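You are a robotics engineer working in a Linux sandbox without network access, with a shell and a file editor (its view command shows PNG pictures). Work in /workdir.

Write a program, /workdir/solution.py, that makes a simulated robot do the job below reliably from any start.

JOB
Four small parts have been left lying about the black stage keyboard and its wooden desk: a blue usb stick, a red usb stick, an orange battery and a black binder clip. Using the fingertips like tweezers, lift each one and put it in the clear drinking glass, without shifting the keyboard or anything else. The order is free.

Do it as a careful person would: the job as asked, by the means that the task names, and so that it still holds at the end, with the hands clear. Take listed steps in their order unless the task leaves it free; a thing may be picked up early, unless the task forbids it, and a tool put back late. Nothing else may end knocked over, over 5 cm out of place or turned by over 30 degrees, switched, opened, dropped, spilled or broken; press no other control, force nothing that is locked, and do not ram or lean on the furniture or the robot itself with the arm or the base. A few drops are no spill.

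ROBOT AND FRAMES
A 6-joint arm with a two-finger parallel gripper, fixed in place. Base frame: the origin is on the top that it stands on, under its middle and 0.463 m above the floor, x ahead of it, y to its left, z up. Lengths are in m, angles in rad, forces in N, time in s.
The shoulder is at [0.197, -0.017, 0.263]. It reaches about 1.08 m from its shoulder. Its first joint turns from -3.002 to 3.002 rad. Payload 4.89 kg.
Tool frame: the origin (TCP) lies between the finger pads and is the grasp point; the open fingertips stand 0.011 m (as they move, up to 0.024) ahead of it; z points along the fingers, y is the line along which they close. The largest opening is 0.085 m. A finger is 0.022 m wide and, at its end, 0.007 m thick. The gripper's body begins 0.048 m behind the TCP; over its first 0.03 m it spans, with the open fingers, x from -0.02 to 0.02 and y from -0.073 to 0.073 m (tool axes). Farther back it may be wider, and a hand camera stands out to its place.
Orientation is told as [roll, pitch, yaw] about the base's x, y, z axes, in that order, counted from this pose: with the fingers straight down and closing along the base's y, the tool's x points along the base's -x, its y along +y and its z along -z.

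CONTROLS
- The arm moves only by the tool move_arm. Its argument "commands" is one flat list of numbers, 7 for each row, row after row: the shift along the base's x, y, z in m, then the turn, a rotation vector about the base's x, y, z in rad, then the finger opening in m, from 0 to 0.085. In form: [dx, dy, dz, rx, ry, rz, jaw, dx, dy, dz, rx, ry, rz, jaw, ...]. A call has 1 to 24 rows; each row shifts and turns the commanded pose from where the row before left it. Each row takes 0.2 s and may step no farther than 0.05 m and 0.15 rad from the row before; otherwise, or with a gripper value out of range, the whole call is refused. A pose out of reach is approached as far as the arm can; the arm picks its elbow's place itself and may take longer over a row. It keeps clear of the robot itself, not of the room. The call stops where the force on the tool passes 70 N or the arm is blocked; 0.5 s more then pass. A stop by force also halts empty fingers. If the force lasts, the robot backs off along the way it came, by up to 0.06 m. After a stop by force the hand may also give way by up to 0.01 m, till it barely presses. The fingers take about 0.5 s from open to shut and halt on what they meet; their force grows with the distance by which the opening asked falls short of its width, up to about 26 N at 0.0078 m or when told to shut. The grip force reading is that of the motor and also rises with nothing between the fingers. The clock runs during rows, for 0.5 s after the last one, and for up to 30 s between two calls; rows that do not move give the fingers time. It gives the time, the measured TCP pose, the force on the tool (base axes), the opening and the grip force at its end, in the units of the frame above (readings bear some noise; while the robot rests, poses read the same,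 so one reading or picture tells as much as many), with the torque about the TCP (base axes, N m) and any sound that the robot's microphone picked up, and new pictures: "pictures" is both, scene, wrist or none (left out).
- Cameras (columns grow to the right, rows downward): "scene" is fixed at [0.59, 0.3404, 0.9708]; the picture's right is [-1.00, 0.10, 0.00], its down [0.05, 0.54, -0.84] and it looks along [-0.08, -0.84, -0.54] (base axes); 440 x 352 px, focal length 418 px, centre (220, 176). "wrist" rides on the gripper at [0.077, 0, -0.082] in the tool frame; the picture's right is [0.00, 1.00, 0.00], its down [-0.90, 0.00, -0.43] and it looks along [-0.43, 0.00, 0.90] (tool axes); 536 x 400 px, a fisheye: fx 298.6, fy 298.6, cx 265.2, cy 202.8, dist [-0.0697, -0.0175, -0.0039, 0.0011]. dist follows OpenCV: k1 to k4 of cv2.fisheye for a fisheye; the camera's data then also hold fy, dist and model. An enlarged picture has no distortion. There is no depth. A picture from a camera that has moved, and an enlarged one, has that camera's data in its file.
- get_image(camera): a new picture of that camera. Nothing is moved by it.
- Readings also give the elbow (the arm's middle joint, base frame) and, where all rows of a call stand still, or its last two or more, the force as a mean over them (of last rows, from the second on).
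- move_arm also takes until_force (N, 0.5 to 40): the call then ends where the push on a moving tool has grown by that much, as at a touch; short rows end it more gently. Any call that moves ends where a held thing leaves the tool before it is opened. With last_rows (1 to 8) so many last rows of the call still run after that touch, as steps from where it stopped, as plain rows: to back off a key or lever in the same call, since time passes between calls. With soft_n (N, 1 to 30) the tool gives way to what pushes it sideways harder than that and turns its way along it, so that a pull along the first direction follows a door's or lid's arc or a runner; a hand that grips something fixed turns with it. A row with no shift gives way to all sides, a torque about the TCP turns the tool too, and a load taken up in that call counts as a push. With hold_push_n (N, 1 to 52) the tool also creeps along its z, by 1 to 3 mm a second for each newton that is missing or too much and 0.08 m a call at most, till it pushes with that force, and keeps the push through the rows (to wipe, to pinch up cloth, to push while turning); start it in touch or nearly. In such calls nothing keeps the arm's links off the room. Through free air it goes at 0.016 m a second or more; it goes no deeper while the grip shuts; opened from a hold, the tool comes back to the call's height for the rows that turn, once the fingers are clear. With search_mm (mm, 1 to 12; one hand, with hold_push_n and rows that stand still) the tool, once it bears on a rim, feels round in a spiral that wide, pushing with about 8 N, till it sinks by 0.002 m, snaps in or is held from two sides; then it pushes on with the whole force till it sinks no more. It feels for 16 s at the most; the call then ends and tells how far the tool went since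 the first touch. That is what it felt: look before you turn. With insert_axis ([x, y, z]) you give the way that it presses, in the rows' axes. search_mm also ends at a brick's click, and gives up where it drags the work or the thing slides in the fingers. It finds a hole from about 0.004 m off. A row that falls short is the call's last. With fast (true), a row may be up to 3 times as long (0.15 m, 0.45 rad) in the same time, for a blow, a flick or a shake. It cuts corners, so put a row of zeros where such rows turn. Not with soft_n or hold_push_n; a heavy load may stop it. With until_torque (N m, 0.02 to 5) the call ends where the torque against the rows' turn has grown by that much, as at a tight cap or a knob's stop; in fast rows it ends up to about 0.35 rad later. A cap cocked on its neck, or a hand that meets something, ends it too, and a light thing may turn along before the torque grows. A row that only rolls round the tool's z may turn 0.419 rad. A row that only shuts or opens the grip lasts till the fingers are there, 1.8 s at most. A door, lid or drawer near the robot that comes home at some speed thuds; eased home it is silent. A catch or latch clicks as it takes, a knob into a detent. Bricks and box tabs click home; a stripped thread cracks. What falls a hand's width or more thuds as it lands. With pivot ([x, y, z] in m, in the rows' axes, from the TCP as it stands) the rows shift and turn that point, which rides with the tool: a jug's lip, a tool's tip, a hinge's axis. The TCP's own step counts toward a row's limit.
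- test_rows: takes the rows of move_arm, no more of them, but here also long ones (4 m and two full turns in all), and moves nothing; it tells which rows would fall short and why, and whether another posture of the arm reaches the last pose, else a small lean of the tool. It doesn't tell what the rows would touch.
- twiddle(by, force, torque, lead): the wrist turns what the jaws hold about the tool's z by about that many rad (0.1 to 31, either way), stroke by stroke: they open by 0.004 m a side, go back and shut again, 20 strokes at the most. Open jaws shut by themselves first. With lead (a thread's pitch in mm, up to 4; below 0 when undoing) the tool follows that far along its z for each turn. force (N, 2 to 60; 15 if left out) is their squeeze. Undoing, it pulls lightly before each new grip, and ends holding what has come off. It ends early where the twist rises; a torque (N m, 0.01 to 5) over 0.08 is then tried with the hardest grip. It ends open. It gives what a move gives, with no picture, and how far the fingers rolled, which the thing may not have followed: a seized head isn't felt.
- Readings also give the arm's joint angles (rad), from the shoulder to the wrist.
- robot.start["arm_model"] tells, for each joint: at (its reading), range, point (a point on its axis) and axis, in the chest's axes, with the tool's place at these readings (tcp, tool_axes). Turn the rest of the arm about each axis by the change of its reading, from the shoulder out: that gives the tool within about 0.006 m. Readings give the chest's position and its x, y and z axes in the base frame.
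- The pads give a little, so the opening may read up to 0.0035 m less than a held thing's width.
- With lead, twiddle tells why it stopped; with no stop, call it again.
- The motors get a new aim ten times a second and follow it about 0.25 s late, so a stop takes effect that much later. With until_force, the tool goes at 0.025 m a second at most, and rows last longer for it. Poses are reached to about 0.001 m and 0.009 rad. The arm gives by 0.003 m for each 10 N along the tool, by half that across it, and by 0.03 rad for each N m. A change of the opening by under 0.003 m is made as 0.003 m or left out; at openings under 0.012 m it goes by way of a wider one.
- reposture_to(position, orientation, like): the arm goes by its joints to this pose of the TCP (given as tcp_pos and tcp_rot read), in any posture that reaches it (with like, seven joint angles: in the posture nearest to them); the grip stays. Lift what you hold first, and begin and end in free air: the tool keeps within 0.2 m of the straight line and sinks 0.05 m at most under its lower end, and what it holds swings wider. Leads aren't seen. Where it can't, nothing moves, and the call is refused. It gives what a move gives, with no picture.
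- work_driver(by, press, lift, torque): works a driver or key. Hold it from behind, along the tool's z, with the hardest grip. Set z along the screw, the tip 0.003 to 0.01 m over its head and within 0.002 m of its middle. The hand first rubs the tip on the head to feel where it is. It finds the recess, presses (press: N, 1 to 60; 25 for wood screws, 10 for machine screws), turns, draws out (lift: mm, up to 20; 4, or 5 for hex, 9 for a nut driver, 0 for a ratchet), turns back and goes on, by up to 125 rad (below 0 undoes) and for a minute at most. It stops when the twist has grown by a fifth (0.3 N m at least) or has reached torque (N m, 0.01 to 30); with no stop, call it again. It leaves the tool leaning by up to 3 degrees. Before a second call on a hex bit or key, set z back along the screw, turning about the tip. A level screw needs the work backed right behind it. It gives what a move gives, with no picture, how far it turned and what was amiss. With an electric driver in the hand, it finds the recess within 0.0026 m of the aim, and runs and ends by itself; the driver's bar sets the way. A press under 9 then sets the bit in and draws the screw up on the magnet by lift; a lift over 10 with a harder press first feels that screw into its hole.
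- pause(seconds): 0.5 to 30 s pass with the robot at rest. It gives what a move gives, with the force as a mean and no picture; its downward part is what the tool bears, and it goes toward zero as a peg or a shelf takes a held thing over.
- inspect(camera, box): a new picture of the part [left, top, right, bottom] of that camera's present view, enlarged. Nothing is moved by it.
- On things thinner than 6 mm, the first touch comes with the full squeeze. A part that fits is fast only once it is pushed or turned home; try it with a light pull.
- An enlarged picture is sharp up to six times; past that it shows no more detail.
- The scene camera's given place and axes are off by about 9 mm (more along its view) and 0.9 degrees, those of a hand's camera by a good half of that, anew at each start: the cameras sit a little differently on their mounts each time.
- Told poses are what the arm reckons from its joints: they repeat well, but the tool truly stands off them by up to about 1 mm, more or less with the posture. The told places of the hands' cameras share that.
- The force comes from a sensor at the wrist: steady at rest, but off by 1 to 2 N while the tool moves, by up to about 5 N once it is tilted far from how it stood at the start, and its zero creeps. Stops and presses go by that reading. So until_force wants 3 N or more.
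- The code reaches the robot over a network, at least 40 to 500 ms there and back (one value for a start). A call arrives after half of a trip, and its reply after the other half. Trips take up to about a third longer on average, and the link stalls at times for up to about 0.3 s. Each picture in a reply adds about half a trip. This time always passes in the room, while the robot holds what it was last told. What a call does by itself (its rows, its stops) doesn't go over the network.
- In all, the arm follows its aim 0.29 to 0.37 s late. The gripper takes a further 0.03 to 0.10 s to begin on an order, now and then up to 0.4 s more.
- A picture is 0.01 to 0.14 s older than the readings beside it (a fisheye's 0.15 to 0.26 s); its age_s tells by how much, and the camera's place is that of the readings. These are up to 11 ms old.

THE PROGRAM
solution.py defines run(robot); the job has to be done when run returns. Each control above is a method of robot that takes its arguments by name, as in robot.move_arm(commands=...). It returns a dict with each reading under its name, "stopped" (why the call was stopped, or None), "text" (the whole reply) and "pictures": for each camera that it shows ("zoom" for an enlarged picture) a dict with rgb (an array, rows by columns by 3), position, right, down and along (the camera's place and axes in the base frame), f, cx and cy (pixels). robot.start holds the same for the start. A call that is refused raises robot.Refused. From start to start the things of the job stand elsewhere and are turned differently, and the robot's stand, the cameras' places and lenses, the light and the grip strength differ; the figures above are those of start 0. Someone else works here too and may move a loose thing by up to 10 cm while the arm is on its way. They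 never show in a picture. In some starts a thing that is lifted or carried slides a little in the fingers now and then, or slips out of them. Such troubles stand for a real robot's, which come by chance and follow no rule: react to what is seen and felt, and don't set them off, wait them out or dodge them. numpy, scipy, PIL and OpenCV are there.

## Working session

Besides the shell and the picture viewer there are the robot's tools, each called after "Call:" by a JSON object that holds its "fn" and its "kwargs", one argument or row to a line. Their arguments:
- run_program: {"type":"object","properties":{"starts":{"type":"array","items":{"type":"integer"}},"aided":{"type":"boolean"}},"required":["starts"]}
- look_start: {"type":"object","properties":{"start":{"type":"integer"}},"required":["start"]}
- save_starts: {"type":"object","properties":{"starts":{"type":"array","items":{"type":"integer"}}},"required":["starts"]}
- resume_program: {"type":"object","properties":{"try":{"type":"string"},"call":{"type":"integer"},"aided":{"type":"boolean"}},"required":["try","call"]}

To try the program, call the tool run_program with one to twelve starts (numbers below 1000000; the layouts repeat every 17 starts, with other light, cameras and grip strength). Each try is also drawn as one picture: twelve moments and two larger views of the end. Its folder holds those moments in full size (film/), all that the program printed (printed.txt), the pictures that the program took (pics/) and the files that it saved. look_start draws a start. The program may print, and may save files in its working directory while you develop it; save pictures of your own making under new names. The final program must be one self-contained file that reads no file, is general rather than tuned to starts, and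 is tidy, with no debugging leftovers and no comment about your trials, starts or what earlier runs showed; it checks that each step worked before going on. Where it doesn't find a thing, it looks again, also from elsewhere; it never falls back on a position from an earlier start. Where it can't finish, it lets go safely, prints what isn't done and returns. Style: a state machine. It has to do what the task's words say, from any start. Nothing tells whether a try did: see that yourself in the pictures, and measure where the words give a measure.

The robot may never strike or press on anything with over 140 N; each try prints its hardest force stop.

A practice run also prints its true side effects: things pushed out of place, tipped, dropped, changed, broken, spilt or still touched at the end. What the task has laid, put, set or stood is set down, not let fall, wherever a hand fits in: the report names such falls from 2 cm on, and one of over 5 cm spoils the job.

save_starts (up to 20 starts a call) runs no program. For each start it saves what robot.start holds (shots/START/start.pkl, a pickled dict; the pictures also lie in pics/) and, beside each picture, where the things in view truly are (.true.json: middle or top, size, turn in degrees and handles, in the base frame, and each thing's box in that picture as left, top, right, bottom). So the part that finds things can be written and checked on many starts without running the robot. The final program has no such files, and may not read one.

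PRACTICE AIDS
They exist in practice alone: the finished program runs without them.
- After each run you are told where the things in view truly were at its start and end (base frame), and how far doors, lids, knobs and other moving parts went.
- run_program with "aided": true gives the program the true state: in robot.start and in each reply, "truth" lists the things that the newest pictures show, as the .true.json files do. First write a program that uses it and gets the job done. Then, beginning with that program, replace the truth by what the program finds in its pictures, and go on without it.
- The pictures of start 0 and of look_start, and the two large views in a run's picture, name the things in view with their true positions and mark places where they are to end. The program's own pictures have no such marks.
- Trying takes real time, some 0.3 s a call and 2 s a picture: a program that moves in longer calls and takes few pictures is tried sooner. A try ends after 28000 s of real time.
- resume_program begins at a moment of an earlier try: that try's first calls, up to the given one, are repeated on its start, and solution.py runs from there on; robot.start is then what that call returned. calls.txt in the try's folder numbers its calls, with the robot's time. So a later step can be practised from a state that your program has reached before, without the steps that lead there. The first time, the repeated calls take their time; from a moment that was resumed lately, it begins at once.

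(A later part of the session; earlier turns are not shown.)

```bash
cd /workdir/dev && cat src/a_head.py src/b_view.py
```

```text
"""Pick two USB sticks, a battery and a binder clip off a keyboard and its desk and put them in a glass.

The hand camera surveys the place from many sides. Those pictures calibrate the camera and give a point
cloud, against which every motion is planned. Each part is then measured from close by, pinched, carried
and let go as deep in the glass as the hand fits. The class Job at the end is the state machine.

A pose is [x, y, z, lean about x, lean about y, yaw]: the downward tool, turned by yaw and then leaned.
"""
from dataclasses import dataclass
from itertools import product

import cv2
import numpy as np
from scipy import ndimage
from scipy.optimize import least_squares
from scipy.sparse import coo_matrix
from scipy.sparse.csgraph import connected_components
from scipy.spatial.transform import Rotation

UP = np.array([0.0, 0.0, 1.0])
TOOL_DOWN = np.diag([-1.0, 1.0, -1.0])
JAW_OPEN = 0.085
CAMERA_IN_TOOL = np.array([0.077, 0.0, -0.082])
TOOL_Z_IN_CAMERA = np.array([0.0, -0.431, 0.902])

GLASS_HEIGHT = 0.085
GLASS_RADIUS = 0.0408
GLASS_WALL = 0.0024
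GLASS_TAPER = 0.08
GLASS_FLOOR = 0.011

POST_SWING = -1.8       # beyond this angle of the first joint the arm meets the post on its base
POST_HEAD = np.array([-0.08, -0.22, 0.97])
SURVEY_HEIGHT = 0.66    # until the room is mapped the hand stays up here, above everything on the desk
RELEASE_PLAY = 0.004    # by how much the fingers open inside the glass
BLOCKED = 50.0          # the cost of a pose that can't be taken


class Setback(Exception):
    """A step didn't work out; the job goes on another way, shunning the pose that may be to blame."""

    def __init__(self, reason, pose=None):
        super().__init__(reason)
        self.pose = pose


# ---------------------------------------------------------------- geometry

def turn(vector):
    """Rotation matrix (or matrices) of a rotation vector."""
    return Rotation.from_rotvec(vector).as_matrix()


def unit(vectors):
    return vectors / np.linalg.norm(vectors, axis=-1, keepdims=True)


def wrap(angle, period=2 * np.pi):
    return (angle + period / 2) % period - period / 2


def heading(vector):
    return np.arctan2(vector[..., 1], vector[..., 0])


def level(angle):
    """Horizontal unit vector(s) with that heading."""
    return np.stack([np.cos(angle), np.sin(angle), np.zeros_like(angle)], -1)


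def tool_axes(poses):
    flat = np.reshape(poses, (-1, 6))
    axes = turn(np.c_[flat[:, 3:5], np.zeros(len(flat))]) @ turn(flat[:, 5:] * UP) @ TOOL_DOWN
    return axes.reshape(np.shape(poses)[:-1] + (3, 3))


def pose_of(position, axes):
    """The pose(s) with these tool axes; the yaw lies within half a turn of zero."""
    lean = np.cross(UP, -axes[..., 2]) / np.sinc(np.arccos(np.clip(-axes[..., 2:, 2], -1, 1)) / np.pi)
    yaw = heading(-(turn(-lean) @ axes)[..., 0])
    return np.concatenate([position, lean[..., :2], yaw[..., None]], -1)


def placed(poses, points):
    """Points of the tool frame in the base frame, for each pose."""
    return poses[..., None, :3] + points[:, :3] @ np.swapaxes(tool_axes(poses), -1, -2)


def shifted(pose, shift):
    return pose + np.concatenate([shift, np.zeros_like(shift)], -1)


def along(polyline, spacing):
    """Evenly spaced points on a polyline, each with its tangent."""
    points, tangents = [], []
    for a, b in zip(np.array(polyline[:-1], float), np.array(polyline[1:], float)):
        count = max(1, round(np.linalg.norm(b - a) / spacing))
        points += [a + (b - a) * (k + 0.5) / count for k in range(count)]
        tangents += [unit(b - a)] * count
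    return np.array(points), np.array(tangents)


def tip_reach(jaw):
    """How far the fingertips stand ahead of the TCP at an opening."""
    return 0.0104 + np.sqrt(0.05715 ** 2 - (0.0376 - (JAW_OPEN - jaw) / 2) ** 2) - 0.04304


# ---------------------------------------------------------------- pictures

class View:
    """A picture of the hand camera, fisheye or enlarged, with the hand's pose at that moment."""

    def __init__(self, picture, pose, jaw, mount):
        self.rgb = picture["rgb"]
        self.size = np.array(self.rgb.shape[1::-1])
        self.focal = np.array([picture["f"], picture.get("fy", picture["f"])], float)
        self.centre = np.array([picture["cx"], picture["cy"]], float)
        self.dist = picture.get("dist")
        self.pose, self.jaw = pose, jaw
        self.told_origin = np.array(picture["position"], float)
        left, _, right = np.linalg.svd(np.array([picture[k] for k in ("right", "down", "along")], float).T)
        self.told_axes = left @ right
        self.correct(mount)

    def correct(self, mount):
        """Applies the camera's offset on its mount: a shift and a turn in the camera's own axes."""
        self.origin = self.told_origin + self.told_axes @ mount[:3]
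        self.axes = self.told_axes @ turn(mount[3:])
        self.clear = np.full(self.rgb.shape[:2], 255, np.uint8)
        if self.dist is not None:
            rows, columns = np.indices(self.clear.shape)
            self.clear[np.hypot(columns - self.centre[0], rows - self.centre[1]) > 0.92 * self.focal[0]] = 0
        tip, half = tip_reach(self.jaw), self.jaw / 2
        boxes = [(0.011, half, half + 0.008, 0.0, 0.04), (0.012, half, half + 0.016, 0.018, 0.055),
                 (0.016, half - 0.003, half + 0.032, 0.042, 0.065), (0.016, half, 0.073, 0.055, 0.08),
                 (0.02, 0.0, 0.073, 0.075, 0.1)]
        for (x, inner, outer, near, far), side in product(boxes, (-1, 1)):
            self.hide(list(product((-x, 0.0, x), side * np.linspace(inner, outer, 4), tip - np.linspace(near, far, 3))),
                      0.0025 if mount.any() else 0.006)

    def hide(self, points, margin):
        """Marks what these points of the tool frame cover in the picture as being of no use."""
        points = (np.array(points)[:, None] + list(product((-margin, margin), repeat=3))).reshape(-1, 3)
        pixels = np.clip(self.project(placed(self.pose, points)), -5000, 5000)
        cv2.fillConvexPoly(self.clear, cv2.convexHull(pixels.astype(np.int32)), 0)

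    def _distortion(self, angle):
        square, k = angle * angle, self.dist
        return 1 + square * (k[0] + square * (k[1] + square * (k[2] + square * k[3])))

    def project(self, points):
        local = (points - self.origin) @ self.axes
        if self.dist is None:
            return self.centre + self.focal * local[..., :2] / np.maximum(local[..., 2:], 1e-4)
        radius = np.hypot(local[..., 0], local[..., 1]) + 1e-9
        angle = np.minimum(np.arctan2(radius, local[..., 2]), 1.4)
        return self.centre + self.focal * local[..., :2] * (angle * self._distortion(angle) / radius)[..., None]

    def bearings(self, pixels):
        """Unit rays through the pixels, in the camera's axes."""
        flat = (pixels - self.centre) / self.focal
        radius = np.linalg.norm(flat, axis=-1) + 1e-9
        angle = np.arctan(radius)
        if self.dist is not None:
            for _ in range(15):
                angle = np.minimum(radius / self._distortion(angle), 1.4)
        return np.concatenate([flat * (np.sin(angle) / radius)[..., None], np.cos(angle)[..., None]], -1)

    def rays(self, pixels):
        return self.bearings(pixels) @ self.axes.T

    def sample(self, image, points):
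        """The values of an image of this view at a grid of points, and whether those are in sight."""
        pixels = np.clip(self.project(points), -9, 9999).astype(np.float32)
        values = cv2.remap(image, pixels, None, cv2.INTER_LINEAR, borderMode=cv2.BORDER_REPLICATE)
        return values, cv2.remap(self.clear, pixels, None, cv2.INTER_NEAREST) > 0


def feature_tracks(views):
    """Features seen in three views or more, as a bearing, a view number and a track number per sighting."""
    sift = cv2.SIFT_create(2500, contrastThreshold=0.012, edgeThreshold=12, enable_precise_upscale=True)
    bearings, descriptors = [], []
    for view in views:
        grey = (255 * (cv2.cvtColor(view.rgb, cv2.COLOR_RGB2GRAY) / 255) ** 0.7).astype(np.uint8)
        keys, described = sift.detectAndCompute(grey, cv2.erode(view.clear, np.ones((21, 21))))
        small = np.array([key.size < 14 for key in keys])
        bearings.append(view.bearings(np.array([key.pt for key in keys])[small]))
        descriptors.append(np.sqrt(described / described.sum(1, keepdims=True))[small])
    first = np.cumsum([0] + [len(b) for b in bearings])
    links = []
    for i, j in zip(*np.tril_indices(len(views), -1)):
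        rays_i, rays_j = bearings[i] @ views[i].axes.T, bearings[j] @ views[j].axes.T
        epipolar = unit(np.cross(rays_i, views[i].origin - views[j].origin))
        distance = 2 - 2 * descriptors[i] @ descriptors[j].T
        distance[(np.abs(epipolar @ rays_j.T) > 0.06) | (rays_i @ rays_j.T < 0.7)] = 2
        match = distance.argmin(1)
        best, second = np.partition(distance, 1, axis=1)[:, :2].T
        good = (best < 0.55 * second) & (best < 0.25) & (distance.argmin(0)[match] == np.arange(len(match)))
        links += zip(first[i] + np.flatnonzero(good), first[j] + match[good])
    graph = coo_matrix((np.ones(len(links)), np.array(links).T), (first[-1], first[-1]))
    track = connected_components(graph, directed=False)[1]
    number = np.repeat(np.arange(len(views)), np.diff(first))
    sightings = np.bincount(track)
    distinct = np.bincount(np.unique(track * len(views) + number) // len(views))
    keep = ((sightings >= 3) & (sightings == distinct))[track]
    return np.vstack(bearings)[keep], number[keep], np.unique(track[keep], return_inverse=True)[1]


def calibrate(views):
    """The camera's offset on its mount, by bundle adjustment over views with different hand turns."""
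    bearings, number, track = feature_tracks(views)
    origins = np.array([view.told_origin for view in views])
    axes = np.array([view.told_axes for view in views])

    def misses(values):
        each = values[6:].reshape(-1, 6) if len(values) > 6 else np.zeros((len(views), 6))
        start = (origins + axes @ values[:3] + each[:, :3])[number]
        rays = np.einsum("nij,nj->ni", (turn(each[:, 3:]) @ axes @ turn(values[3:6]))[number], bearings)
        across = np.eye(3) - rays[:, :, None] * rays[:, None, :]
        matrix, vector = np.zeros((track.max() + 1, 3, 3)), np.zeros((track.max() + 1, 3, 1))
        np.add.at(matrix, track, across)
        np.add.at(vector, track, across @ start[..., None])
        points = np.linalg.solve(matrix + 1e-9 * np.eye(3), vector)[..., 0]
        return (unit(points[track] - start) - rays) * views[0].focal[0]

    def adjusted(values, spread, **options):
        return least_squares(lambda v: np.r_[misses(v).ravel(), 0.35 * v / spread], values,
                             x_scale=spread, **options).x

    mount, spread = np.zeros(6), np.repeat([0.005, 0.01], 3)
    for scale, limit in ((3, 4), (1, 1.5), (0.5, 1)):
        mount = adjusted(mount, spread, loss="cauchy", f_scale=scale)
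        worst = np.zeros(track.max() + 1)
        np.maximum.at(worst, track, np.linalg.norm(misses(mount), axis=1))
        keep = worst[track] < max(limit, np.median(worst))
        bearings, number, track = bearings[keep], number[keep], np.unique(track[keep], return_inverse=True)[1]
    spread = np.r_[spread, np.tile(np.repeat([0.0003, 0.0005], 3), len(views))]
    return adjusted(np.r_[mount, np.zeros(6 * len(views))], spread, loss="soft_l1", f_scale=0.5, max_nfev=8)[:6]


def depth_map(view, others):
    """A point for every second pixel, by sweeping horizontal planes, and whether it can be trusted."""
    def grey(v):
        return cv2.GaussianBlur(np.sqrt(v.rgb.astype(np.float32).mean(2)), (0, 0), 1.0)

    def mean(image):
        return cv2.blur(image, (7, 7))

    rows, columns = np.indices(view.clear.shape)[:, ::2, ::2]
    rays = view.rays(np.stack([columns, rows], -1))
    slope = rays / np.minimum(rays[..., 2:], -0.2)
    drops = 1 / np.linspace(1 / (view.origin[2] + 0.5), 1 / 0.17, 110)
    own = grey(view)[::2, ::2].copy()
    own_mean = mean(own)
    own_variance = mean(own * own) - own_mean ** 2 + 0.003
    images, scores = [grey(other) for other in others], []
    for drop in drops:
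        points = view.origin - slope[::2, ::2] * drop
        best, second = np.zeros_like(own), np.zeros_like(own)
        for other, image in zip(others, images):
            pixels = cv2.warpAffine(other.project(points).astype(np.float32), 2 * np.eye(2, 3), own.shape[::-1],
                                    borderMode=cv2.BORDER_REPLICATE)
            seen = cv2.remap(image, pixels, None, cv2.INTER_LINEAR)
            seen_mean = mean(seen)
            variance = mean(seen * seen) - seen_mean ** 2 + 0.003
            match = (mean(own * seen) - own_mean * seen_mean) / np.sqrt(own_variance * variance)
            match *= cv2.remap(other.clear, pixels, None, cv2.INTER_NEAREST) > 0
            best, second = np.maximum(best, match), np.maximum(second, np.minimum(best, match))
        scores.append((best + second) / 2)
    scores = np.array(scores)
    peak = np.clip(scores.argmax(0), 1, len(drops) - 2)
    below, top, above = (np.take_along_axis(scores, peak[None] + k, 0)[0] for k in (-1, 0, 1))
    fraction = np.clip((above - below) / (2 * np.maximum(2 * top - above - below, 1e-4)), -0.5, 0.5)
    drop = np.interp(peak + fraction, np.arange(len(drops)), drops)
    return view.origin - slope * drop[..., None], (top > 0.7) & (view.clear[::2, ::2] > 0) & (rays[..., 2] < -0.4)


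def point_cloud(views):
    """The points on which the depth maps of at least three views agree."""
    maps = []
    for view in views:
        others = sorted((other for other in views if other is not view),
                        key=lambda other: np.linalg.norm(other.origin - view.origin)
                        + 0.1 * np.linalg.norm(other.axes[:, 2] - view.axes[:, 2]))
        maps.append(depth_map(view, others[:4]))
    cloud = []
    for view, (points, trusted) in zip(views, maps):
        points = points[trusted]
        tolerance = 0.004 + 0.02 * (view.origin[2] - points[:, 2]) ** 2
        agreeing, against = np.zeros(len(points)), np.zeros(len(points))
        for other, (other_points, other_trusted) in zip(views, maps):
            if other is not view:
                cells = np.rint(other.project(points) / 2).astype(int)
                inside = ((cells >= 0) & (cells < other_trusted.shape[::-1])).all(1)
                column, row = (cells * inside[:, None]).T
                seen, rise = inside & other_trusted[row, column], points[:, 2] - other_points[row, column, 2]
                agreeing += seen & (np.abs(rise) < tolerance)
                against += seen & (rise > 0.03)
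        cloud.append(points[(agreeing >= 2) & (agreeing > against)])
    return np.vstack(cloud)
```

```bash
cd /workdir/dev && cat src/c_find.py
```

```text
# ---------------------------------------------------------------- the things and how they are found

def blueness(red, green, blue):
    return np.minimum(blue - red, 1.6 * (blue - green)) / (blue + 40)


def redness(red, green, blue):
    return (red - green - 1.5 * np.maximum(green - blue, 0)) / (red + 40)


def orangeness(red, green, blue):
    return np.minimum(red - blue, np.minimum(2.2 * (red - green), 3.5 * (green - blue))) / (0.4 * red + 180)


def mirrored(*polylines):
    return [[(x, side * y, z) for x, y, z in line] for line in polylines for side in (1, -1)]


@dataclass(eq=False)
class Part:
    """A part in its own frame: the origin is the middle of the body, and x points to the narrow tail."""
    name: str
    body: tuple             # length, width and height of the piece that is pinched
    tail: tuple             # length and width of the plug, cap or handles
    pinch: float            # where along x the fingers close
    outline: list           # edges that show from above and tell the two ends apart
    colour: object = None   # evidence of the body's colour; without one the outline alone is matched
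    round: bool = False

    @property
    def least_score(self):
        """Rough sightings that score less than this aren't worth a closer look."""
        return 0.08 if self.colour else 0.33

    def hull(self):
        """Points whose convex hull is the body."""
        half = np.array(self.body) / 2
        if self.round:
            return np.array([(end * half[0], half[1] * np.cos(a), half[2] * np.sin(a))
                             for end in (-1, 1) for a in np.arange(24) * np.pi / 12])
        bevel = 0.0012
        bulges = unit(np.array([d for d in product((0, 1), repeat=3) if any(d)], float))
        return np.vstack([np.array(sign) * (half - bevel + bevel * bulges) for sign in product((-1, 1), repeat=3)])

    def corners(self):
        """Points that bound the whole part."""
        length, width, height = np.array(self.body) / 2
        return np.array([(x, y * side, z * top) for side, top in product((-1, 1), repeat=2) for x, y, z in
                         ((-length, width, height), (0.0, width, height), (length, width, height),
                          (length + self.tail[0], self.tail[1] / 2, height / 2))])


PLUG = mirrored([(0.022, 0.006, 0.0022), (0.033, 0.006, 0.0022), (0.033, 0.0, 0.0022)])
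CAP = mirrored([(0.020, 0.007, 0.0), (0.029, 0.007, 0.0)], [(0.0292, 0.004, 0.006), (0.0292, 0.0, 0.006)])
CLIP = mirrored([(-0.0107, 0.0, 0.0085), (-0.0107, 0.016, 0.0085), (0.0052, 0.016, 0.0085), (0.0052, 0.0, 0.0085)],
                [(0.0097, 0.0127, 0.0), (0.0127, 0.0075, 0.0), (0.0162, 0.0054, 0.0), (0.0357, 0.0063, 0.0),
                 (0.0392, 0.0042, 0.0), (0.0402, 0.0, 0.0)])
RIM = [GLASS_RADIUS * level(np.radians(np.arange(-180.0, 181.0, 5.0)))]
NEAR_RIM = [GLASS_RADIUS * level(np.radians(np.arange(-70.0, 71.0, 5.0)))]

PARTS = [Part("binder clip", (0.024, 0.032, 0.017), (0.028, 0.013), 0.005, CLIP),
         Part("battery", (0.038, 0.014, 0.014), (0.012, 0.014), 0.005, CAP, orangeness, round=True),
         Part("blue USB stick", (0.042, 0.018, 0.008), (0.012, 0.012), 0.002, PLUG, blueness),
         Part("red USB stick", (0.042, 0.018, 0.008), (0.012, 0.012), 0.002, PLUG, redness)]


@dataclass
class Sighting:
    centre: np.ndarray
    axes: np.ndarray
    score: float

    def place(self, points):
        return self.centre + points @ self.axes.T


def best_of(sightings):
    return max(sightings, key=lambda each: each.score)


def patch(centre, half, cell):
    """A square horizontal grid of points, indexed by x and y."""
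    steps = np.arange(-round(half / cell), round(half / cell) + 1) * cell
    return centre + np.stack(np.meshgrid(steps, steps, [0.0], indexing="ij"), -1)[:, :, 0]


def cell_of(grid):
    return grid[1, 0, 0] - grid[0, 0, 0]


def seen_from_above(view, image, grid):
    """An image of a view laid out on a grid, with a weight that is zero where the view is of no use."""
    rays = grid - view.origin
    distance = np.linalg.norm(rays, axis=-1)
    pixels_per_cell = cell_of(grid) * view.focal[0] / distance.min()
    values, in_sight = view.sample(cv2.GaussianBlur(image, (0, 0), max(0.4 * pixels_per_cell, 0.4)), grid)
    steepness = -rays[..., 2] / distance
    return values, (in_sight * (steepness > 0.35) * (steepness / distance) ** 2).astype(np.float32)


def colour_image(part, view, least=0.0):
    channels = np.moveaxis(cv2.GaussianBlur(view.rgb.astype(np.float32), (0, 0), 0.7), -1, 0)
    return np.maximum(part.colour(*channels), least)


def edge_field(views, grid, blur):
    """The edges that the views show on a grid, as complex numbers with twice the angle of their normals."""
    total, weights = 0, 1e-6
    for view in views:
        values, weight = seen_from_above(view, np.log(view.rgb.astype(np.float32) + 12), grid)
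        if weight.any():
            weight *= cv2.erode(weight, np.ones((3, 3))) > 0
            slope = cv2.Sobel(values, -1, 0, 1) + 1j * cv2.Sobel(values, -1, 1, 0)
            direction = ndimage.gaussian_filter((slope * slope).sum(-1), blur / cell_of(grid))
            energy = ndimage.gaussian_filter((np.abs(slope) ** 2).sum(-1), blur / cell_of(grid))
            grain = 3 * np.median(energy[weight >= weight.max() / 4]) + 1e-4
            total, weights = total + weight * direction / (energy + grain), weights + weight
    return total / weights + np.zeros(grid.shape[:2], np.complex64)


def outline_scores(outline, views, grid, yaws, blur):
    """How well the outline's edges show, for each yaw and with its origin at each point of the grid."""
    cell = cell_of(grid)
    samples = [along(line, cell / 2) for line in outline]
    points, tangents = (np.vstack(column) for column in zip(*samples))
    half = int(np.linalg.norm(points[:, :2], axis=1).max() / cell) + 2
    scores = np.zeros((len(yaws),) + grid.shape[:2], np.float32)
    for height in np.unique(points[:, 2]):
        field, layer = edge_field(views, grid + height * UP, blur), points[:, 2] == height
        for score, yaw in zip(scores, yaws):
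            kernel = np.zeros((2 * half + 1, 2 * half + 1), complex)
            cells = np.rint((points[layer] @ turn(yaw * UP).T)[:, :2] / cell).astype(int) + half
            np.add.at(kernel, tuple(cells.T), -np.exp(2j * (heading(tangents[layer]) + yaw)) / len(points))
            for piece in (np.real, np.imag):
                score += cv2.filter2D(np.float32(piece(field)), -1, piece(kernel), borderType=cv2.BORDER_CONSTANT)
    return scores


def colour_scores(part, views, grid, yaws):
    """By how much a bar of the body's size has more of its colour than any of the bar's four flanks."""
    layers = [seen_from_above(view, colour_image(part, view), grid) for view in views]
    colour = sum(values * weight for values, weight in layers) / (sum(weight for _, weight in layers) + 1e-6)
    length, width = np.array(part.body[:2]) / 2
    offsets, scores = patch(np.zeros(3), length + 0.011, cell_of(grid)), []
    for yaw in yaws:
        x, y, _ = np.moveaxis(offsets @ turn(yaw * UP), -1, 0)
        regions = [(np.abs(x) < length) & (np.abs(y) < width)]
        for side in (-1, 1):
            regions += [(np.abs(x) < length) & (np.abs(side * y - width - 0.005) < 0.004),
                        (np.abs(y) < width) & (np.abs(side * x - length - 0.005) < 0.004)]
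        inside, *flanks = (cv2.filter2D(colour, -1, region / region.sum()) for region in regions)
        scores.append(inside - np.max(flanks, 0))
    return np.array(scores)


def peaks(scores, grid, yaws, count=1, apart=0.015):
    """The best separate maxima of a score volume, best first."""
    best = scores.max(0)
    tops = np.argwhere(best == ndimage.maximum_filter(best, round(2 * apart / cell_of(grid))))
    tops = tops[np.argsort(-best[tuple(tops.T)])[:count]]
    return [Sighting(grid[i, j], turn(yaws[scores[:, i, j].argmax()] * UP), best[i, j]) for i, j in tops]


def spot(part, views, grid, count=1, allowed=True):
    """Rough sightings of a part whose middle may be at any allowed point of the grid."""
    if part.colour:
        yaws = np.radians(np.arange(0, 180, 12))
        return peaks(colour_scores(part, views, grid, yaws) * allowed, grid, yaws, count)
    cell = cell_of(grid)
    yaws = np.arange(0, 2 * np.pi, cell / 0.012)
    return peaks(outline_scores(part.outline, views, grid, yaws, cell) * allowed, grid, yaws, count)


def fit_outline(outline, views, rough, yaw_steps):
    """A sighting made exact by matching its outline on a fine grid."""
    grid = patch(rough.centre, 0.05, 0.0004)
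    yaws = heading(rough.axes[:, 0]) + np.radians(yaw_steps)
    near = np.linalg.norm(grid - rough.centre, axis=-1) < 0.005
    return peaks(outline_scores(outline, views, grid, yaws, 0.0006) * near, grid, yaws)[0]


def colour_rim(part, view, image, sighting, span):
    """Points on the body's silhouette, each with its normal and the pixel within span where the colour ends."""
    hull = part.hull()
    ring = hull[cv2.convexHull(view.project(sighting.place(hull)).astype(np.float32), returnPoints=False)[:, 0]]
    points, tangents = along(np.r_[ring, ring[:1]], 0.0015)
    hidden = (np.abs(points[:, 0]) > part.body[0] / 2 - 0.003) & (points @ sighting.axes[2] < 0.001)
    points, tangents = points[~hidden], tangents[~hidden]
    pixels = view.project(sighting.place(points))
    normals = unit(view.project(sighting.place(points + 0.001 * tangents)) - pixels)[:, ::-1] * [1, -1]
    scale = view.focal[0] / np.linalg.norm(sighting.centre - view.origin)
    steps = np.arange(-span, span, 0.0001)
    probes = (pixels[:, None] + scale * steps[:, None] * normals[:, None]).astype(np.float32)
    fall = -ndimage.gaussian_filter1d(cv2.remap(image, probes, None, cv2.INTER_LINEAR), 3, order=1, mode="nearest")
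    fall *= 1 + 0.4 * steps / span
    in_sight = cv2.remap(view.clear, probes, None, cv2.INTER_NEAREST).all(1)
    found = in_sight & (fall.max(1) > 0.004)
    ends = probes[np.arange(len(probes)), fall.argmax(1)]
    return points[found], normals[found] / scale, ends[found], max(in_sight.sum(), len(found) / 2)


def fit_colour(part, views, rough, resting=False):
    """A sighting made exact by fitting the body to the rim of its colour, scored by the share that fits.

    A resting part keeps the rough height and slope. Otherwise any print on a flat top face fixes the height:
    it has to coincide in the first and the last view.
    """
    def sighting(values, score=0.0):
        return Sighting(values[:3], Rotation.from_euler("xyz", values[3:]).as_matrix(), score)

    def gaps(values):
        return np.concatenate([((view.project(sighting(values).place(points)) - ends) * normals).sum(1)
                               for view, (points, normals, ends, _) in zip(views, rims)]) / 0.0003

    def mismatch(values):
        first, last = (ndimage.map_coordinates(prints[k], views[k].project(sighting(values).place(face)).T[::-1],
                                               order=1) for k in (0, -1))
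        return (first - last) / 0.04

    images, prints = [colour_image(part, view, -0.25) for view in views], []
    for view, image in zip(views, images):
        millimetre = 0.001 * view.focal[0] / np.linalg.norm(rough.centre - view.origin)
        prints.append(cv2.GaussianBlur(image, (0, 0), 0.4 * millimetre) - cv2.GaussianBlur(image, (0, 0), millimetre))
    face = patch(UP * part.body[2] / 2, part.body[0] / 2, 0.0006).reshape(-1, 3)
    printed = rough.axes[2, 2] > 0.99 and not part.round and not resting
    face = face[(np.abs(face[:, :2]) < np.array(part.body[:2]) / 2 - 0.004).all(1) & printed]
    start = values = np.r_[rough.centre, Rotation.from_matrix(rough.axes).as_euler("xyz")]
    for span, weight in ((0.005, 0), (0.004, 0), (0.003, 1), (0.002, 2), (0.0015, 2)):
        spread = np.array([0.02, 0.02, 0.01, 0.03 if weight == 2 and not part.round else 0.001, 0.1, 1.0])
        spread[2:5] *= 0.002 if resting else 1
        rims = [colour_rim(part, view, image, sighting(values), span) for view, image in zip(views, images)]
        values = least_squares(lambda v: np.r_[gaps(v), weight * mismatch(v), (v - start) / spread], values,
                               loss="cauchy", f_scale=span / 0.001, x_scale=0.1 * spread, max_nfev=30).x
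    return sighting(values, np.sum(np.abs(gaps(values)) < 2.5) / sum(rim[3] for rim in rims))


def outline_support(outline, views, sighting):
    """How well an edge shows at each millimetre of the outline that is in sight, from -1 to 1."""
    points, tangents = (np.vstack(column) for column in zip(*(along(line, 0.001) for line in outline)))
    points, tangents = sighting.place(points), tangents @ sighting.axes.T
    grid = patch(np.r_[sighting.centre[:2], points[:, 2].mean()], 0.045, 0.0004)
    edges = edge_field(views, grid, 0.0008)[tuple(np.rint((points - grid[0, 0])[:, :2].T / cell_of(grid)).astype(int))]
    return -np.real(edges * np.exp(-2j * heading(tangents)))[edges != 0]


def fit_on_desk(part, views, spots, desk):
    """The fit of a part that lies on the desk, flat or on edge, or None. The glass may distort one of the views."""
    attitudes = [(0.0, part.body[2])] + [(np.pi / 2, part.body[1])] * (not part.round)
    for numbers in ([0, 1], [1], [0]):
        origin, rough = views[numbers[-1]].origin, spots[numbers[-1]]
        ray = (rough.centre - origin) / (rough.centre - origin)[2]
        starts = [Sighting(origin + ray * (desk + height / 2 - origin[2]), rough.axes @ turn([roll, 0.0, 0.0]), 0.0)
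                  for roll, height in attitudes]
        best = best_of(fit_colour(part, [views[k] for k in numbers], start, resting=True) for start in starts)
        if best.score > 0.7:
            return best
    return None


def measure(part, views, rough, desk):
    """The exact sighting of a part in two close views from different places, or None if they don't show it."""
    if not part.colour:
        grid = patch(np.r_[rough.centre[:2], desk + part.body[2] / 2], 0.07, 0.0008)
        exact = fit_outline(part.outline, views, spot(part, views, grid)[0], np.arange(-4, 4.1, 0.5))
        return exact if exact.score > 0.45 else None
    spots = [spot(part, [view], patch(rough.centre, 0.06, 0.0008))[0] for view in views]
    if best_of(spots).score < part.least_score:
        return None
    across = [np.eye(3) - np.outer(ray, ray) for ray in (unit(s.centre - v.origin) for s, v in zip(spots, views))]
    crossing = np.linalg.solve(sum(across), sum(a @ view.origin for a, view in zip(across, views)))
    exact = fit_on_desk(part, views, spots, desk) if min(crossing[2], rough.centre[2]) < desk + 0.03 else None
    exact = exact or fit_colour(part, views, Sighting(crossing, spots[0].axes, 0.0))
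    if exact.score < 0.7 and not part.round:
        rolled = [Sighting(crossing, spots[0].axes @ turn([roll, 0.0, 0.0]), 0.0) for roll in (-0.6, 0.6, np.pi / 2)]
        exact = best_of([exact] + [fit_colour(part, views, each) for each in rolled])
    if exact.score < 0.5 or exact.centre[2] < desk:
        return None
    return max((exact, Sighting(exact.centre, exact.axes * [-1, -1, 1], exact.score)),
               key=lambda each: outline_support(part.outline, views, each).sum())


def still_there(part, view, sighting):
    """Whether a close view shows the part where it was measured."""
    if part.colour:
        again, share = fit_colour(part, [view], sighting, resting=True), 0.7
    else:
        again, share = fit_outline(part.outline, [view], sighting, [0.0]), 0.5
    return again.score > share * sighting.score and np.linalg.norm(again.centre - sighting.centre) < 0.004


def find_rim(views, grid, allowed, known):
    """The middle of the glass's rim, or None. Away from its known place, most of the rim has to be in sight."""
    best, weak_side = None, 0.17
    for rough in peaks(outline_scores(RIM, views, grid, [0.0], 0.0015) * allowed, grid, [0.0], 5, 0.005):
        exact = fit_outline(RIM, views, rough, [0.0])
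        support = outline_support(RIM, views, exact)
        unmoved = known is not None and np.linalg.norm(exact.centre - known) < 0.01
        if len(support) > (0.4 if unmoved else 0.75) * len(along(RIM[0], 0.001)[0]) and np.percentile(support, 22) > weak_side:
            best, weak_side = exact.centre, np.percentile(support, 22)
    return best


def rim_surrounds_hand(view, rim):
    """Whether the near side of the rim shows where it should: between the camera and the fingers."""
    view.clear[:] = 255
    arc = fit_outline(NEAR_RIM, [view], Sighting(rim, turn(heading(view.origin - rim) * UP), 0.0), [0.0])
    return arc.score > 0.3 and np.percentile(outline_support(NEAR_RIM, [view], arc), 22) > 0.11
```

```bash
cd /workdir/dev && cat src/d_room.py
```

```text
# ---------------------------------------------------------------- the room and the planning of motions

class Room:
    """The place as a point cloud shows it: the desk's height, the surfaces on it and distances to obstacles."""
    CELL = 0.004
    THICKNESS = 0.045

    def __init__(self, cloud):
        radius = np.hypot(cloud[:, 0], cloud[:, 1])
        near = cloud[(radius > 0.4) & (radius < 0.9) & (cloud[:, 2] > 0.0)]
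        layers = np.unique(np.floor(near / [0.01, 0.01, 0.002]).astype(int), axis=0)[:, 2]
        widest = 0.002 * (ndimage.uniform_filter1d(np.bincount(layers).astype(float), 3).argmax() + 0.5)
        self.desk = np.median(near[np.abs(near[:, 2] - widest) < 0.004, 2])
        self.middle = np.r_[np.percentile(near[near[:, 2] > self.desk - 0.01, :2], (1, 99), axis=0).mean(0), self.desk]
        self.grid = patch(self.middle, 0.44, self.CELL)
        self.corner = self.grid[0, 0] - 0.02 * UP
        self.shape = np.array(self.grid.shape[:2] + (round(0.46 / self.CELL),))
        cells = self.cells(cloud)
        inside = ((cells >= 0) & (cells < self.shape)).all(1)
        self.cloud = cloud[inside]
        self.glass = None
        self.shunned = []       # poses at which something went wrong
        self.travel_height = self.desk + GLASS_HEIGHT + 0.015      # clears the glass, wherever it is put
        self.build()

    def cells(self, points):
        return np.rint((points - self.corner) / self.CELL).astype(int)

    def build(self):
        counts = np.zeros(self.shape, np.float32)
        np.add.at(counts, tuple(self.cells(self.cloud).T), 1)
        levels = self.corner[2] + self.CELL * np.arange(self.shape[2])

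        running = np.cumsum(counts[:, :, levels < self.desk + 0.16], 2)
        gap, nearest = ndimage.distance_transform_edt(running[..., -1] == 0, return_indices=True)
        self.heights = ndimage.median_filter(levels[(running >= running[..., -1:] / 2).argmax(2)][tuple(nearest)], 3)
        self.raised = ndimage.uniform_filter(np.float32(self.heights > self.desk + 0.05), 31)
        pieces = ndimage.label(gap <= 2)[0]
        top = ndimage.binary_fill_holes(pieces == np.bincount(pieces[pieces > 0]).argmax())
        self.inland = ndimage.distance_transform_edt(top) * self.CELL - 0.015
        self.work = (self.inland > -0.005) & (np.hypot(self.grid[..., 0], self.grid[..., 1]) < 0.93)

        counts *= levels > self.desk + 0.01
        solid = (counts > 0) & (ndimage.uniform_filter(counts, 3) * 27 > 5.5)
        pieces = ndimage.label(solid, np.ones((3, 3, 3)))[0]
        solid &= (levels > self.desk + 0.04) | (np.bincount(pieces.ravel())[pieces] > 60)      # low specks are noise
        depth = round(self.THICKNESS / self.CELL) | 1
        solid = ndimage.maximum_filter1d(solid, depth, axis=2, origin=-(depth // 2))
        solid |= (top & (self.heights > self.desk + 0.05))[..., None] & (levels < self.heights[..., None])
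        inside = np.maximum(ndimage.distance_transform_edt(solid) - 1, 0)
        self.field = np.float32(ndimage.distance_transform_edt(~solid) - inside) * self.CELL

    def open_desk(self):
        """The points of the largest connected piece of bare desk."""
        pieces = ndimage.label(self.work & (np.abs(self.heights - self.desk) < 0.007))[0]
        return self.grid[pieces == np.bincount(pieces[pieces > 0]).argmax()]

    def lookouts(self, region, first):
        """Points on the surfaces that cover a region of the grid between them, in order of distance from first."""
        points, chosen = self.surface(self.grid[region & (self.inland > 0.02)]), []
        points = points[np.argsort(np.linalg.norm((points - first)[:, :2], axis=1))]
        while len(points):
            chosen.append(points[0])
            points = points[np.linalg.norm((points - points[0])[:, :2], axis=1) > 0.115]
        return chosen

    def flatten(self, centre, radius, height):
        """Takes a loose thing that stands on the desk out of the cloud; build() makes that count."""
        within = np.linalg.norm((self.cloud - centre)[:, :2], axis=1) < radius
        self.cloud[within & (self.cloud[:, 2] < self.desk + height), 2] = self.desk

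    def lookup(self, chart, points):
        cells = np.clip(self.cells(points), 0, self.shape - 1)
        return chart[cells[..., 0], cells[..., 1]]

    def surface(self, grid):
        """The grid, laid onto the surfaces on which a part may rest."""
        return grid + UP * (self.lookup(self.heights, grid) - grid[..., 2])[..., None]

    def clutter_distance(self, points):
        """Distance to what stands on the desk, other than the glass and the parts."""
        cells = np.moveaxis((points - self.corner) / self.CELL, -1, 0)
        return ndimage.map_coordinates(self.field, cells, order=1, mode="constant", cval=0.1)

    def distance(self, points):
        return np.minimum(self.clutter_distance(points), points[..., 2] - self.desk - 0.003)

    def glass_distance(self, points):
        """Distance to the wall of the glass, from inside or outside."""
        if self.glass is None:
            return np.ones(points.shape[:-1])
        x, y, z = np.moveaxis(points - self.glass, -1, 0)
        wall = GLASS_RADIUS + GLASS_TAPER * np.minimum(z, 0)
        return np.hypot(np.hypot(x, y) - wall, np.maximum(z, 0)) - GLASS_WALL / 2

    def elbow_room(self, points):
        """How far points on the desk are from its edge, from the glass and from anything beside or above them."""
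        return np.minimum.reduce([self.lookup(self.inland, points), self.glass_distance(points) - 0.03,
                                  self.clutter_distance(points + 0.03 * UP), self.clutter_distance(points + 0.2 * UP)])

    def from_glass_axis(self, points):
        return np.linalg.norm((points - self.glass)[..., :2], axis=-1)

    def over_glass(self, points):
        return self.from_glass_axis(points) < GLASS_RADIUS - 0.005


def hand_spheres(jaw):
    """Spheres [x, y, z, radius] in the tool frame that cover the hand and its camera."""
    tip, half = tip_reach(jaw), jaw / 2
    pivot = (0.0105, half + 0.0257, tip - 0.049)
    rods = [((0.0078, half + 0.0035, tip), (0.0078, half + 0.0035, tip - 0.024), 0.0038, 0.008),
            ((0.006, half + 0.005, tip - 0.022), (0.007, half + 0.013, tip - 0.042), 0.005, 0.008),
            (pivot, (0.0105, 0.058 + 0.1 * jaw, -0.078), 0.0072, 0.014)]
    spheres = [(side * x, other * y, z, radius) for start, end, radius, spacing in rods
               for x, y, z in along([start, end], spacing)[0] for side, other in product((-1, 1), repeat=2)]
    spheres += [(side * x, other * y, z, 0.0072) for x, y, z in (pivot, (0.0105, 0.058 + 0.1 * jaw, -0.082))
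                for side, other in product((-1, 1), repeat=2)]
    spheres += [(0.0, y, -0.072, 0.024) for y in (-0.024, 0.0, 0.024)]
    spheres += [(0.0, 0.0, -z, 0.04) for z in np.arange(0.11, 0.3, 0.025)]
    spheres += [(-0.04, 0.0, -0.1, 0.024), (-0.04, 0.0, -0.177, 0.015),
                (0.082, 0.0, -0.098, 0.022), (0.055, 0.0, -0.108, 0.018)]
    return np.array(spheres)


def wrist_links(poses, axes):
    """Points along the wrist's links, and whether the arm can take each pose."""
    shoulder = np.array([0.06, 0.0, 0.263])
    centre = poses[..., :3] - 0.242 * axes[..., 2]
    spoke = centre - shoulder
    swing = heading(spoke) - np.arcsin(np.minimum(0.134 / np.hypot(spoke[..., 0], spoke[..., 1]), 1))
    sideways = level(swing + np.pi / 2)
    knee = centre - 0.1 * unit(np.cross(axes[..., 2], sideways))
    forearm = knee - 0.134 * sideways
    feasible = (np.linalg.norm(forearm - shoulder, axis=-1) < 0.805) & (np.abs(swing - poses[..., 5]) < 2.9)
    feasible &= (np.hypot(poses[..., 0], poses[..., 1]) > 0.42) & (np.linalg.norm(poses[..., 3:5], axis=-1) < 1.02)
    feasible &= (swing > POST_SWING) & (np.linalg.norm(forearm - POST_HEAD, axis=-1) > 0.2)
    return np.stack([(centre + knee) / 2, knee, (knee + forearm) / 2, forearm], -2), feasible


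def strain(room, poses, spheres, glass=True, snug=False):
    """How unwelcome each pose is: 0 in free air, about 1 when close to something, over BLOCKED when impossible."""
    points = placed(poses, spheres)
    links, feasible = wrist_links(poses, tool_axes(poses))
    gaps = (room.distance(points) - spheres[:, 3]) * np.where(snug & (spheres[:, 2] > -0.02), 2.2, 1)
    gap = np.minimum(gaps.min(-1), room.distance(links).min(-1) - 0.06)
    if glass:
        gap = np.minimum(gap, 2 * (room.glass_distance(points) - spheres[:, 3]).min(-1))
    cost = np.maximum(1 - gap / 0.03, 0) ** 2 + BLOCKED * ((gap < 0.0) | ~feasible)
    for pose in room.shunned:
        cost += np.exp(-np.sum(((poses - pose) / [0.05, 0.05, 0.05, 0.3, 0.3, 0.5]) ** 2, -1))
    return cost


def obscured(room, poses, target):
    """Whether the hand camera would see the target through the glass, or not at all."""
    line = target + (placed(poses, CAMERA_IN_TOOL[None]) - target) * np.linspace(0.15, 1, 24)[:, None]
    return np.minimum(room.glass_distance(line) - 0.007, room.distance(line) - 0.002).min(-1) < 0


def effort(start, poses):
    """A small cost for the way from one pose to others."""
    change = poses - start
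    return 0.1 * np.linalg.norm(change[..., :3], axis=-1) + 0.02 * np.linalg.norm(change[..., 3:], axis=-1)


def leans(amounts, directions=8):
    return [np.zeros(2)] + [amount * level(angle)[:2] for amount in amounts
                            for angle in np.arange(directions) * 2 * np.pi / directions]


def yaws_near(position, count):
    """Yaws spread over the range that the last joint has at this place."""
    return heading(position) - 0.2 + np.linspace(-2.75, 2.75, count)


def in_joint_range(poses):
    """The same poses, with the yaws wound to within the range that the last joint has there."""
    middle = heading(poses)[..., None] - 0.2
    return np.concatenate([poses[..., :5], middle + wrap(poses[..., 5:] - middle)], -1)


def plan_route(room, start, goal, spheres, carrying=False):
    """Poses that lead to the goal clear of the room; a carried part stays low and over the desk."""
    shares = np.linspace(0, 1, 14, endpoint=False)[:, None]

    def cost(vias):
        corners = np.concatenate([np.broadcast_to(start, (len(vias), 1, 6)), vias,
                                  np.broadcast_to(goal, (len(vias), 1, 6))], 1)
        legs = np.diff(corners, axis=1)
        poses = corners[:, :-1, None] + legs[:, :, None] * shares
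        lengths = np.linalg.norm(legs[..., :3], axis=-1) + 0.04 * np.linalg.norm(legs[..., 3:], axis=-1)
        lowest = poses[..., 2] - drop
        rate = 1 + 8 * strain(room, poses, spheres, False, carrying) + 1000 * np.maximum(floor - lowest, 0)
        if carrying:
            rate += 20 * (lowest - floor) + 40 * np.maximum(0.07 - room.lookup(room.inland, poses[..., :3]), 0)
        return (rate.mean(-1) * lengths).sum(-1), poses

    drop = spheres[:, 2].max()
    floor = min(room.travel_height, start[2] - drop, goal[2] - drop)
    random = np.random.default_rng(0)
    vias = start + (goal - start) * np.array([[1 / 3], [2 / 3]])
    length = np.linalg.norm((goal - start)[:3]) + 0.04 * np.linalg.norm((goal - start)[3:])
    if cost(vias[None])[0][0] > 1.2 * length:
        spread = np.tile([0.07, 0.07, 0.06, 0.1, 0.1, 0.1 + 0.3 * abs(goal[5] - start[5])], (2, 1))
        best = vias[None]
        for _ in range(20 if carrying else 7):
            trials = np.concatenate([best, vias + spread * random.standard_normal((90, 2, 6))])
            best = trials[np.argsort(cost(trials)[0])[:10]]
            vias, spread = best.mean(0), 0.7 * best.std(0) + 0.3 * spread
        vias = best[0]
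    if strain(room, cost(vias[None])[1], spheres - [0, 0, 0, 0.003], glass=False).max() > BLOCKED:
        raise Setback("no free way for the hand")
    return [vias[0], vias[1], goal]


def plan_view(room, start, target, distance, direction, spheres, yaw=None):
    """A free pose from which the camera sees the target from about that distance and direction."""
    yaws = yaws_near(target, 17)
    poses = np.array([np.r_[0, 0, 0, lean, each] for each in yaws for lean in leans((0.25, 0.5, 0.75))])
    poses = shifted(poses, target - tool_axes(poses) @ [0.045, 0.0, distance + CAMERA_IN_TOOL[2]])
    sight = placed(poses, CAMERA_IN_TOOL[None])[:, 0] - target
    line = target + sight[:, None] * np.linspace(0.06 / distance, 1, 30)[:, None]
    cost = 3 * strain(room, poses, spheres) + np.linalg.norm(unit(sight) - unit(direction), axis=1)
    cost += 2 * (room.distance(line).min(1) < 0.008)
    cost += BLOCKED * (poses[:, 2] - spheres[:, 2].max() < room.travel_height)
    cost += effort(start, poses) if yaw is None else 0.4 * np.abs(poses[:, 5] - yaw)
    if cost.min() > BLOCKED:
        raise Setback("no free place to look from")
    return poses[cost.argmin()]


@dataclass
class Hold:
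    """A way to take a part: pinched across its body or by its ends, or dragged by the shut fingertips."""
    middle: np.ndarray      # the point of the part's underside between the fingers, or of its top under them
    axes: np.ndarray        # of a hand square to what the part rests on
    width: float
    opening: float
    corners: np.ndarray     # of the part, once the closing fingers have turned it square to themselves
    cost: float
    skew: float = 0.0       # between the part and the open fingers
    by_ends: bool = False
    pull: np.ndarray = None


@dataclass
class Grasp:
    hold: Hold
    pinch: np.ndarray       # the pose in which the fingers close
    hover: np.ndarray       # the pose from which the hand goes down
    aside: np.ndarray       # a pose beside that, for a second view

    def above(self, height):
        """The pose on the way down that is by so much higher than the pinch."""
        return self.pinch + (self.hover - self.pinch) * height / (self.hover - self.pinch)[2]


def holds(part, corners, foot, length_axis, normal, width):
    """The ways to pinch a part whose underside has its middle at foot, the plain ones at the least cost."""
    length = part.body[0] + part.tail[0]
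    ways = [(skew, part.pinch + shift, 2 * abs(skew) + 30 * abs(shift))
            for skew in (0.0, -0.35, 0.35, -0.65, 0.65) for shift in np.array([0.0, -0.3, 0.2]) * part.body[0]]
    ways += [(np.pi / 2, part.tail[0] / 2, 2.0)]
    for (skew, shift, cost), play, flip in product(ways, (0.014, 0.006), (0.0, np.pi)):
        by_ends, middle = skew == np.pi / 2, foot + shift * length_axis
        span = length if by_ends else width / np.cos(skew) + 0.022 * np.tan(abs(skew))
        forward = turn((skew + flip) * normal) @ length_axis
        squared = corners if by_ends else middle + (corners - middle) @ turn(skew * normal).T
        yield Hold(middle, np.c_[forward, np.cross(forward, normal), -normal], length if by_ends else width,
                   span + play, squared, cost + 0.6 * (play < 0.01), 0.0 if by_ends else skew, by_ends)


def drags(room, top):
    """The ways to drag a part across the desk to where the hand has more room."""
    pulls = level(np.arange(16) * np.pi / 8)[:, None] * np.array([0.04, 0.07, 0.1, 0.14])[:, None]
    track = top + pulls * np.linspace(0.25, 1, 8)[:, None, None, None]
    free = (room.glass_distance(track) > 0.014) & (room.lookup(room.inland, track) > 0.02)
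    gain = np.minimum(room.elbow_room(top + pulls), 0.04) - room.elbow_room(top)
    gain = (gain - 0.1 * np.linalg.norm(pulls, axis=-1)) * free.all(0)
    for way, yaw in product(np.argsort(-gain.max(1))[:4], np.arange(8) * np.pi / 4):
        if gain[way].max() > 0.005:
            cost = 2.0 + 30 * (gain.max() - gain[way].max())
            yield Hold(top, turn(yaw * UP) @ TOOL_DOWN, 0.0, 0.0, top[None], cost, pull=pulls[way, gain[way].argmax()])


def pinch_poses(hold, clearance, height):
    """The leaning hand's poses for a hold, with the fingertips just above what the part rests on, and their costs."""
    pitch, roll = np.radians(list(product(np.arange(-56, 57, 8), (0, -3, 3, -7, 7, -14, 14, -24, 24)))).T
    axes = hold.axes @ turn(np.c_[roll, pitch, np.zeros(len(roll))])
    tips = np.array([(x, side * (jaw / 2 + y), tip_reach(jaw)) for jaw in (hold.width, hold.opening)
                     for x, y, side in product((-0.011, 0.011), (0.0, 0.007), (-1, 1))])
    normal = -hold.axes[:, 2]
    touching = np.c_[-0.008 * np.clip(pitch / 0.6, -1, 1), np.zeros(len(pitch)), np.full(len(pitch), tips[0, 2])]
    positions = hold.middle - np.einsum("nij,nj->ni", axes, touching)
    lowest = (positions - hold.middle) @ normal + (normal @ axes @ tips.T).min(1)
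    poses = in_joint_range(pose_of(positions + np.outer(clearance - lowest, normal), axes))
    tilting = np.abs(roll) * (0.008 / height) ** 2 * hold.width / 0.018 * (3 + 30 * np.abs(roll))
    return poses, hold.cost + 1.5 * pitch ** 2 + (0.3 + 4 * abs(hold.skew)) * np.abs(pitch) + tilting + roll ** 2


def plan_grasp(room, start, part, sighting, like=None):
    """The least awkward grasp for which there is room, or the one most like a pose that was chosen before."""
    length_axis = sighting.axes[:, 0]
    on_edge = abs(sighting.axes[2, 1]) > abs(sighting.axes[2, 2]) and not part.round
    width, height = part.body[:0:-1] if on_edge else part.body[1:]
    normal = sighting.axes[:, 1 if on_edge else 2]
    normal = normal * np.sign(normal[2])
    foot = sighting.centre - normal * height / 2
    on_desk = foot[2] < room.desk + 0.003 and normal[2] > 0.99
    if on_desk:
        foot, normal, length_axis = np.r_[foot[:2], room.desk], UP, level(heading(length_axis))
    rise = max(room.travel_height + 0.003 - foot[2], 0.05)
    offsets = np.array([(-0.07, 0.0, 0.0), (-0.045, 0.04, 0.0), (-0.045, -0.04, 0.0), (0.0, 0.06, 0.0),
                        (0.0, -0.06, 0.0)])
    ways = list(holds(part, sighting.place(part.corners()), foot, length_axis, normal, width))
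    if on_desk and not (part.round or on_edge):
        ways += drags(room, foot + height * UP)
    best, least, shares = None, BLOCKED, np.linspace(0, 1, 8)[:, None, None]
    for hold in sorted(ways, key=lambda each: each.cost):
        poses, costs = pinch_poses(hold, 0.0007 if on_desk else 0.0015, height)
        costs += effort(start, poses) if like is None else 2 * np.linalg.norm((poses - like)[:, 3:], axis=1)
        poses, costs = poses[costs < least], costs[costs < least]
        if not len(poses):
            continue
        axes, spheres = tool_axes(poses), hand_spheres(hold.opening)
        low = spheres[:, 2] > tip_reach(hold.opening) - 0.04
        hovers = shifted(poses, axes[..., 2] * rise / axes[:, 2:, 2])
        line = poses + (hovers - poses) * shares
        if hold.pull is not None:
            line = np.concatenate([line, shifted(poses, hold.pull * shares), shifted(line, hold.pull)])
        costs += strain(room, line, spheres[~low]).max(0)
        fingers = placed(line, spheres[low])
        costs += BLOCKED * ((room.glass_distance(fingers) - spheres[low, 3]).min((0, 2)) < 0.001)
        lifted = hold.corners + (line - poses)[:, :, None, :3]
        within = room.from_glass_axis(lifted) < GLASS_RADIUS + GLASS_TAPER * (lifted[..., 2] - room.glass[2])
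        costs += 200 * (within * (lifted[..., 2] < room.glass[2]) * (room.glass_distance(lifted) + 0.004)).max((0, 2))
        if on_desk:
            crowding = (spheres[low, 3] + 0.002 - room.clutter_distance(fingers)).max((0, 2))
            costs += 500 * np.maximum(crowding, 0) + BLOCKED * (crowding > 0.01)
        asides = shifted(hovers, np.einsum("nij,kj->kni", axes, offsets))
        asides[..., 2] = np.maximum(asides[..., 2], hovers[:, 2])
        aside_costs = strain(room, asides, hand_spheres(min(hold.opening + 0.016, JAW_OPEN)))
        aside_costs = np.where(aside_costs < BLOCKED, aside_costs / 2, BLOCKED) + 3 * (0.07 + offsets[:, :1])
        aside_costs += 0.4 * obscured(room, asides, sighting.centre)
        costs += aside_costs.min(0) + 0.8 * obscured(room, hovers, sighting.centre)
        k = costs.argmin()
        if costs[k] < least:
            best, least = Grasp(hold, poses[k], hovers[k], asides[aside_costs[:, k].argmin(), k]), costs[k]
    if best is None:
        raise Setback("no room for the hand at the " + part.name)
    return best


def plan_insertion(room, start, width, held):
    """The poses above and inside the glass between which the held points go in deepest, clear of everything."""
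    hand = hand_spheres(width + RELEASE_PLAY)
    spheres = np.r_[hand, np.c_[held, np.zeros(len(held))]]
    tip = np.array([0.0, 0.0, tip_reach(width)])
    options = np.array([np.r_[0, 0, 0, lean, yaw] for yaw in np.r_[start[5], yaws_near(room.glass, 19)]
                        for lean in leans((0.12, 0.24, 0.36, 0.48, 0.6), 12)])
    options = shifted(options, room.glass - 0.025 * UP - tool_axes(options) @ tip)
    ways = (UP - tool_axes(options)[..., 2]) / 2
    ways /= ways[:, 2:]
    lean = np.linalg.norm(options[:, 3:5], axis=1)
    line = shifted(options, ways * np.array([-0.012, 0.02, 0.055])[:, None, None])
    costs = strain(room, line, hand[hand[:, 2] < -0.03], glass=False).max(0) + 1.2 * lean ** 2 + 0.1 * lean
    costs += effort(start, options)
    rises = np.arange(0.05, -0.018, -0.002)
    offsets = patch(np.zeros(3), 0.012, 0.002).reshape(-1, 3)
    plans = []
    for index in np.argsort(costs)[:10]:
        poses = shifted(options[index], offsets[:, None] + ways[index] * rises[:, None])
        gaps = np.minimum.accumulate((room.glass_distance(placed(poses, spheres)) - spheres[:, 3]).min(-1), 1)
        best = np.clip(gaps, 0, 0.007).sum(1).argmax()
        last = max(np.sum(gaps[best] > 0.002) - 1, 0)
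        inside = poses[best, last]
        lift = room.travel_height + 0.005 - placed(inside, spheres)[:, 2].min()
        plans.append((costs[index] + 30 * (rises[last] - rises[-1]) + BLOCKED * (rises[last] > 0.01),
                      shifted(inside, ways[index] * lift), inside))
    cost, above, inside = min(plans, key=lambda plan: plan[0])
    if cost > BLOCKED:
        raise Setback("no room for the hand at the glass")
    return above, inside
```

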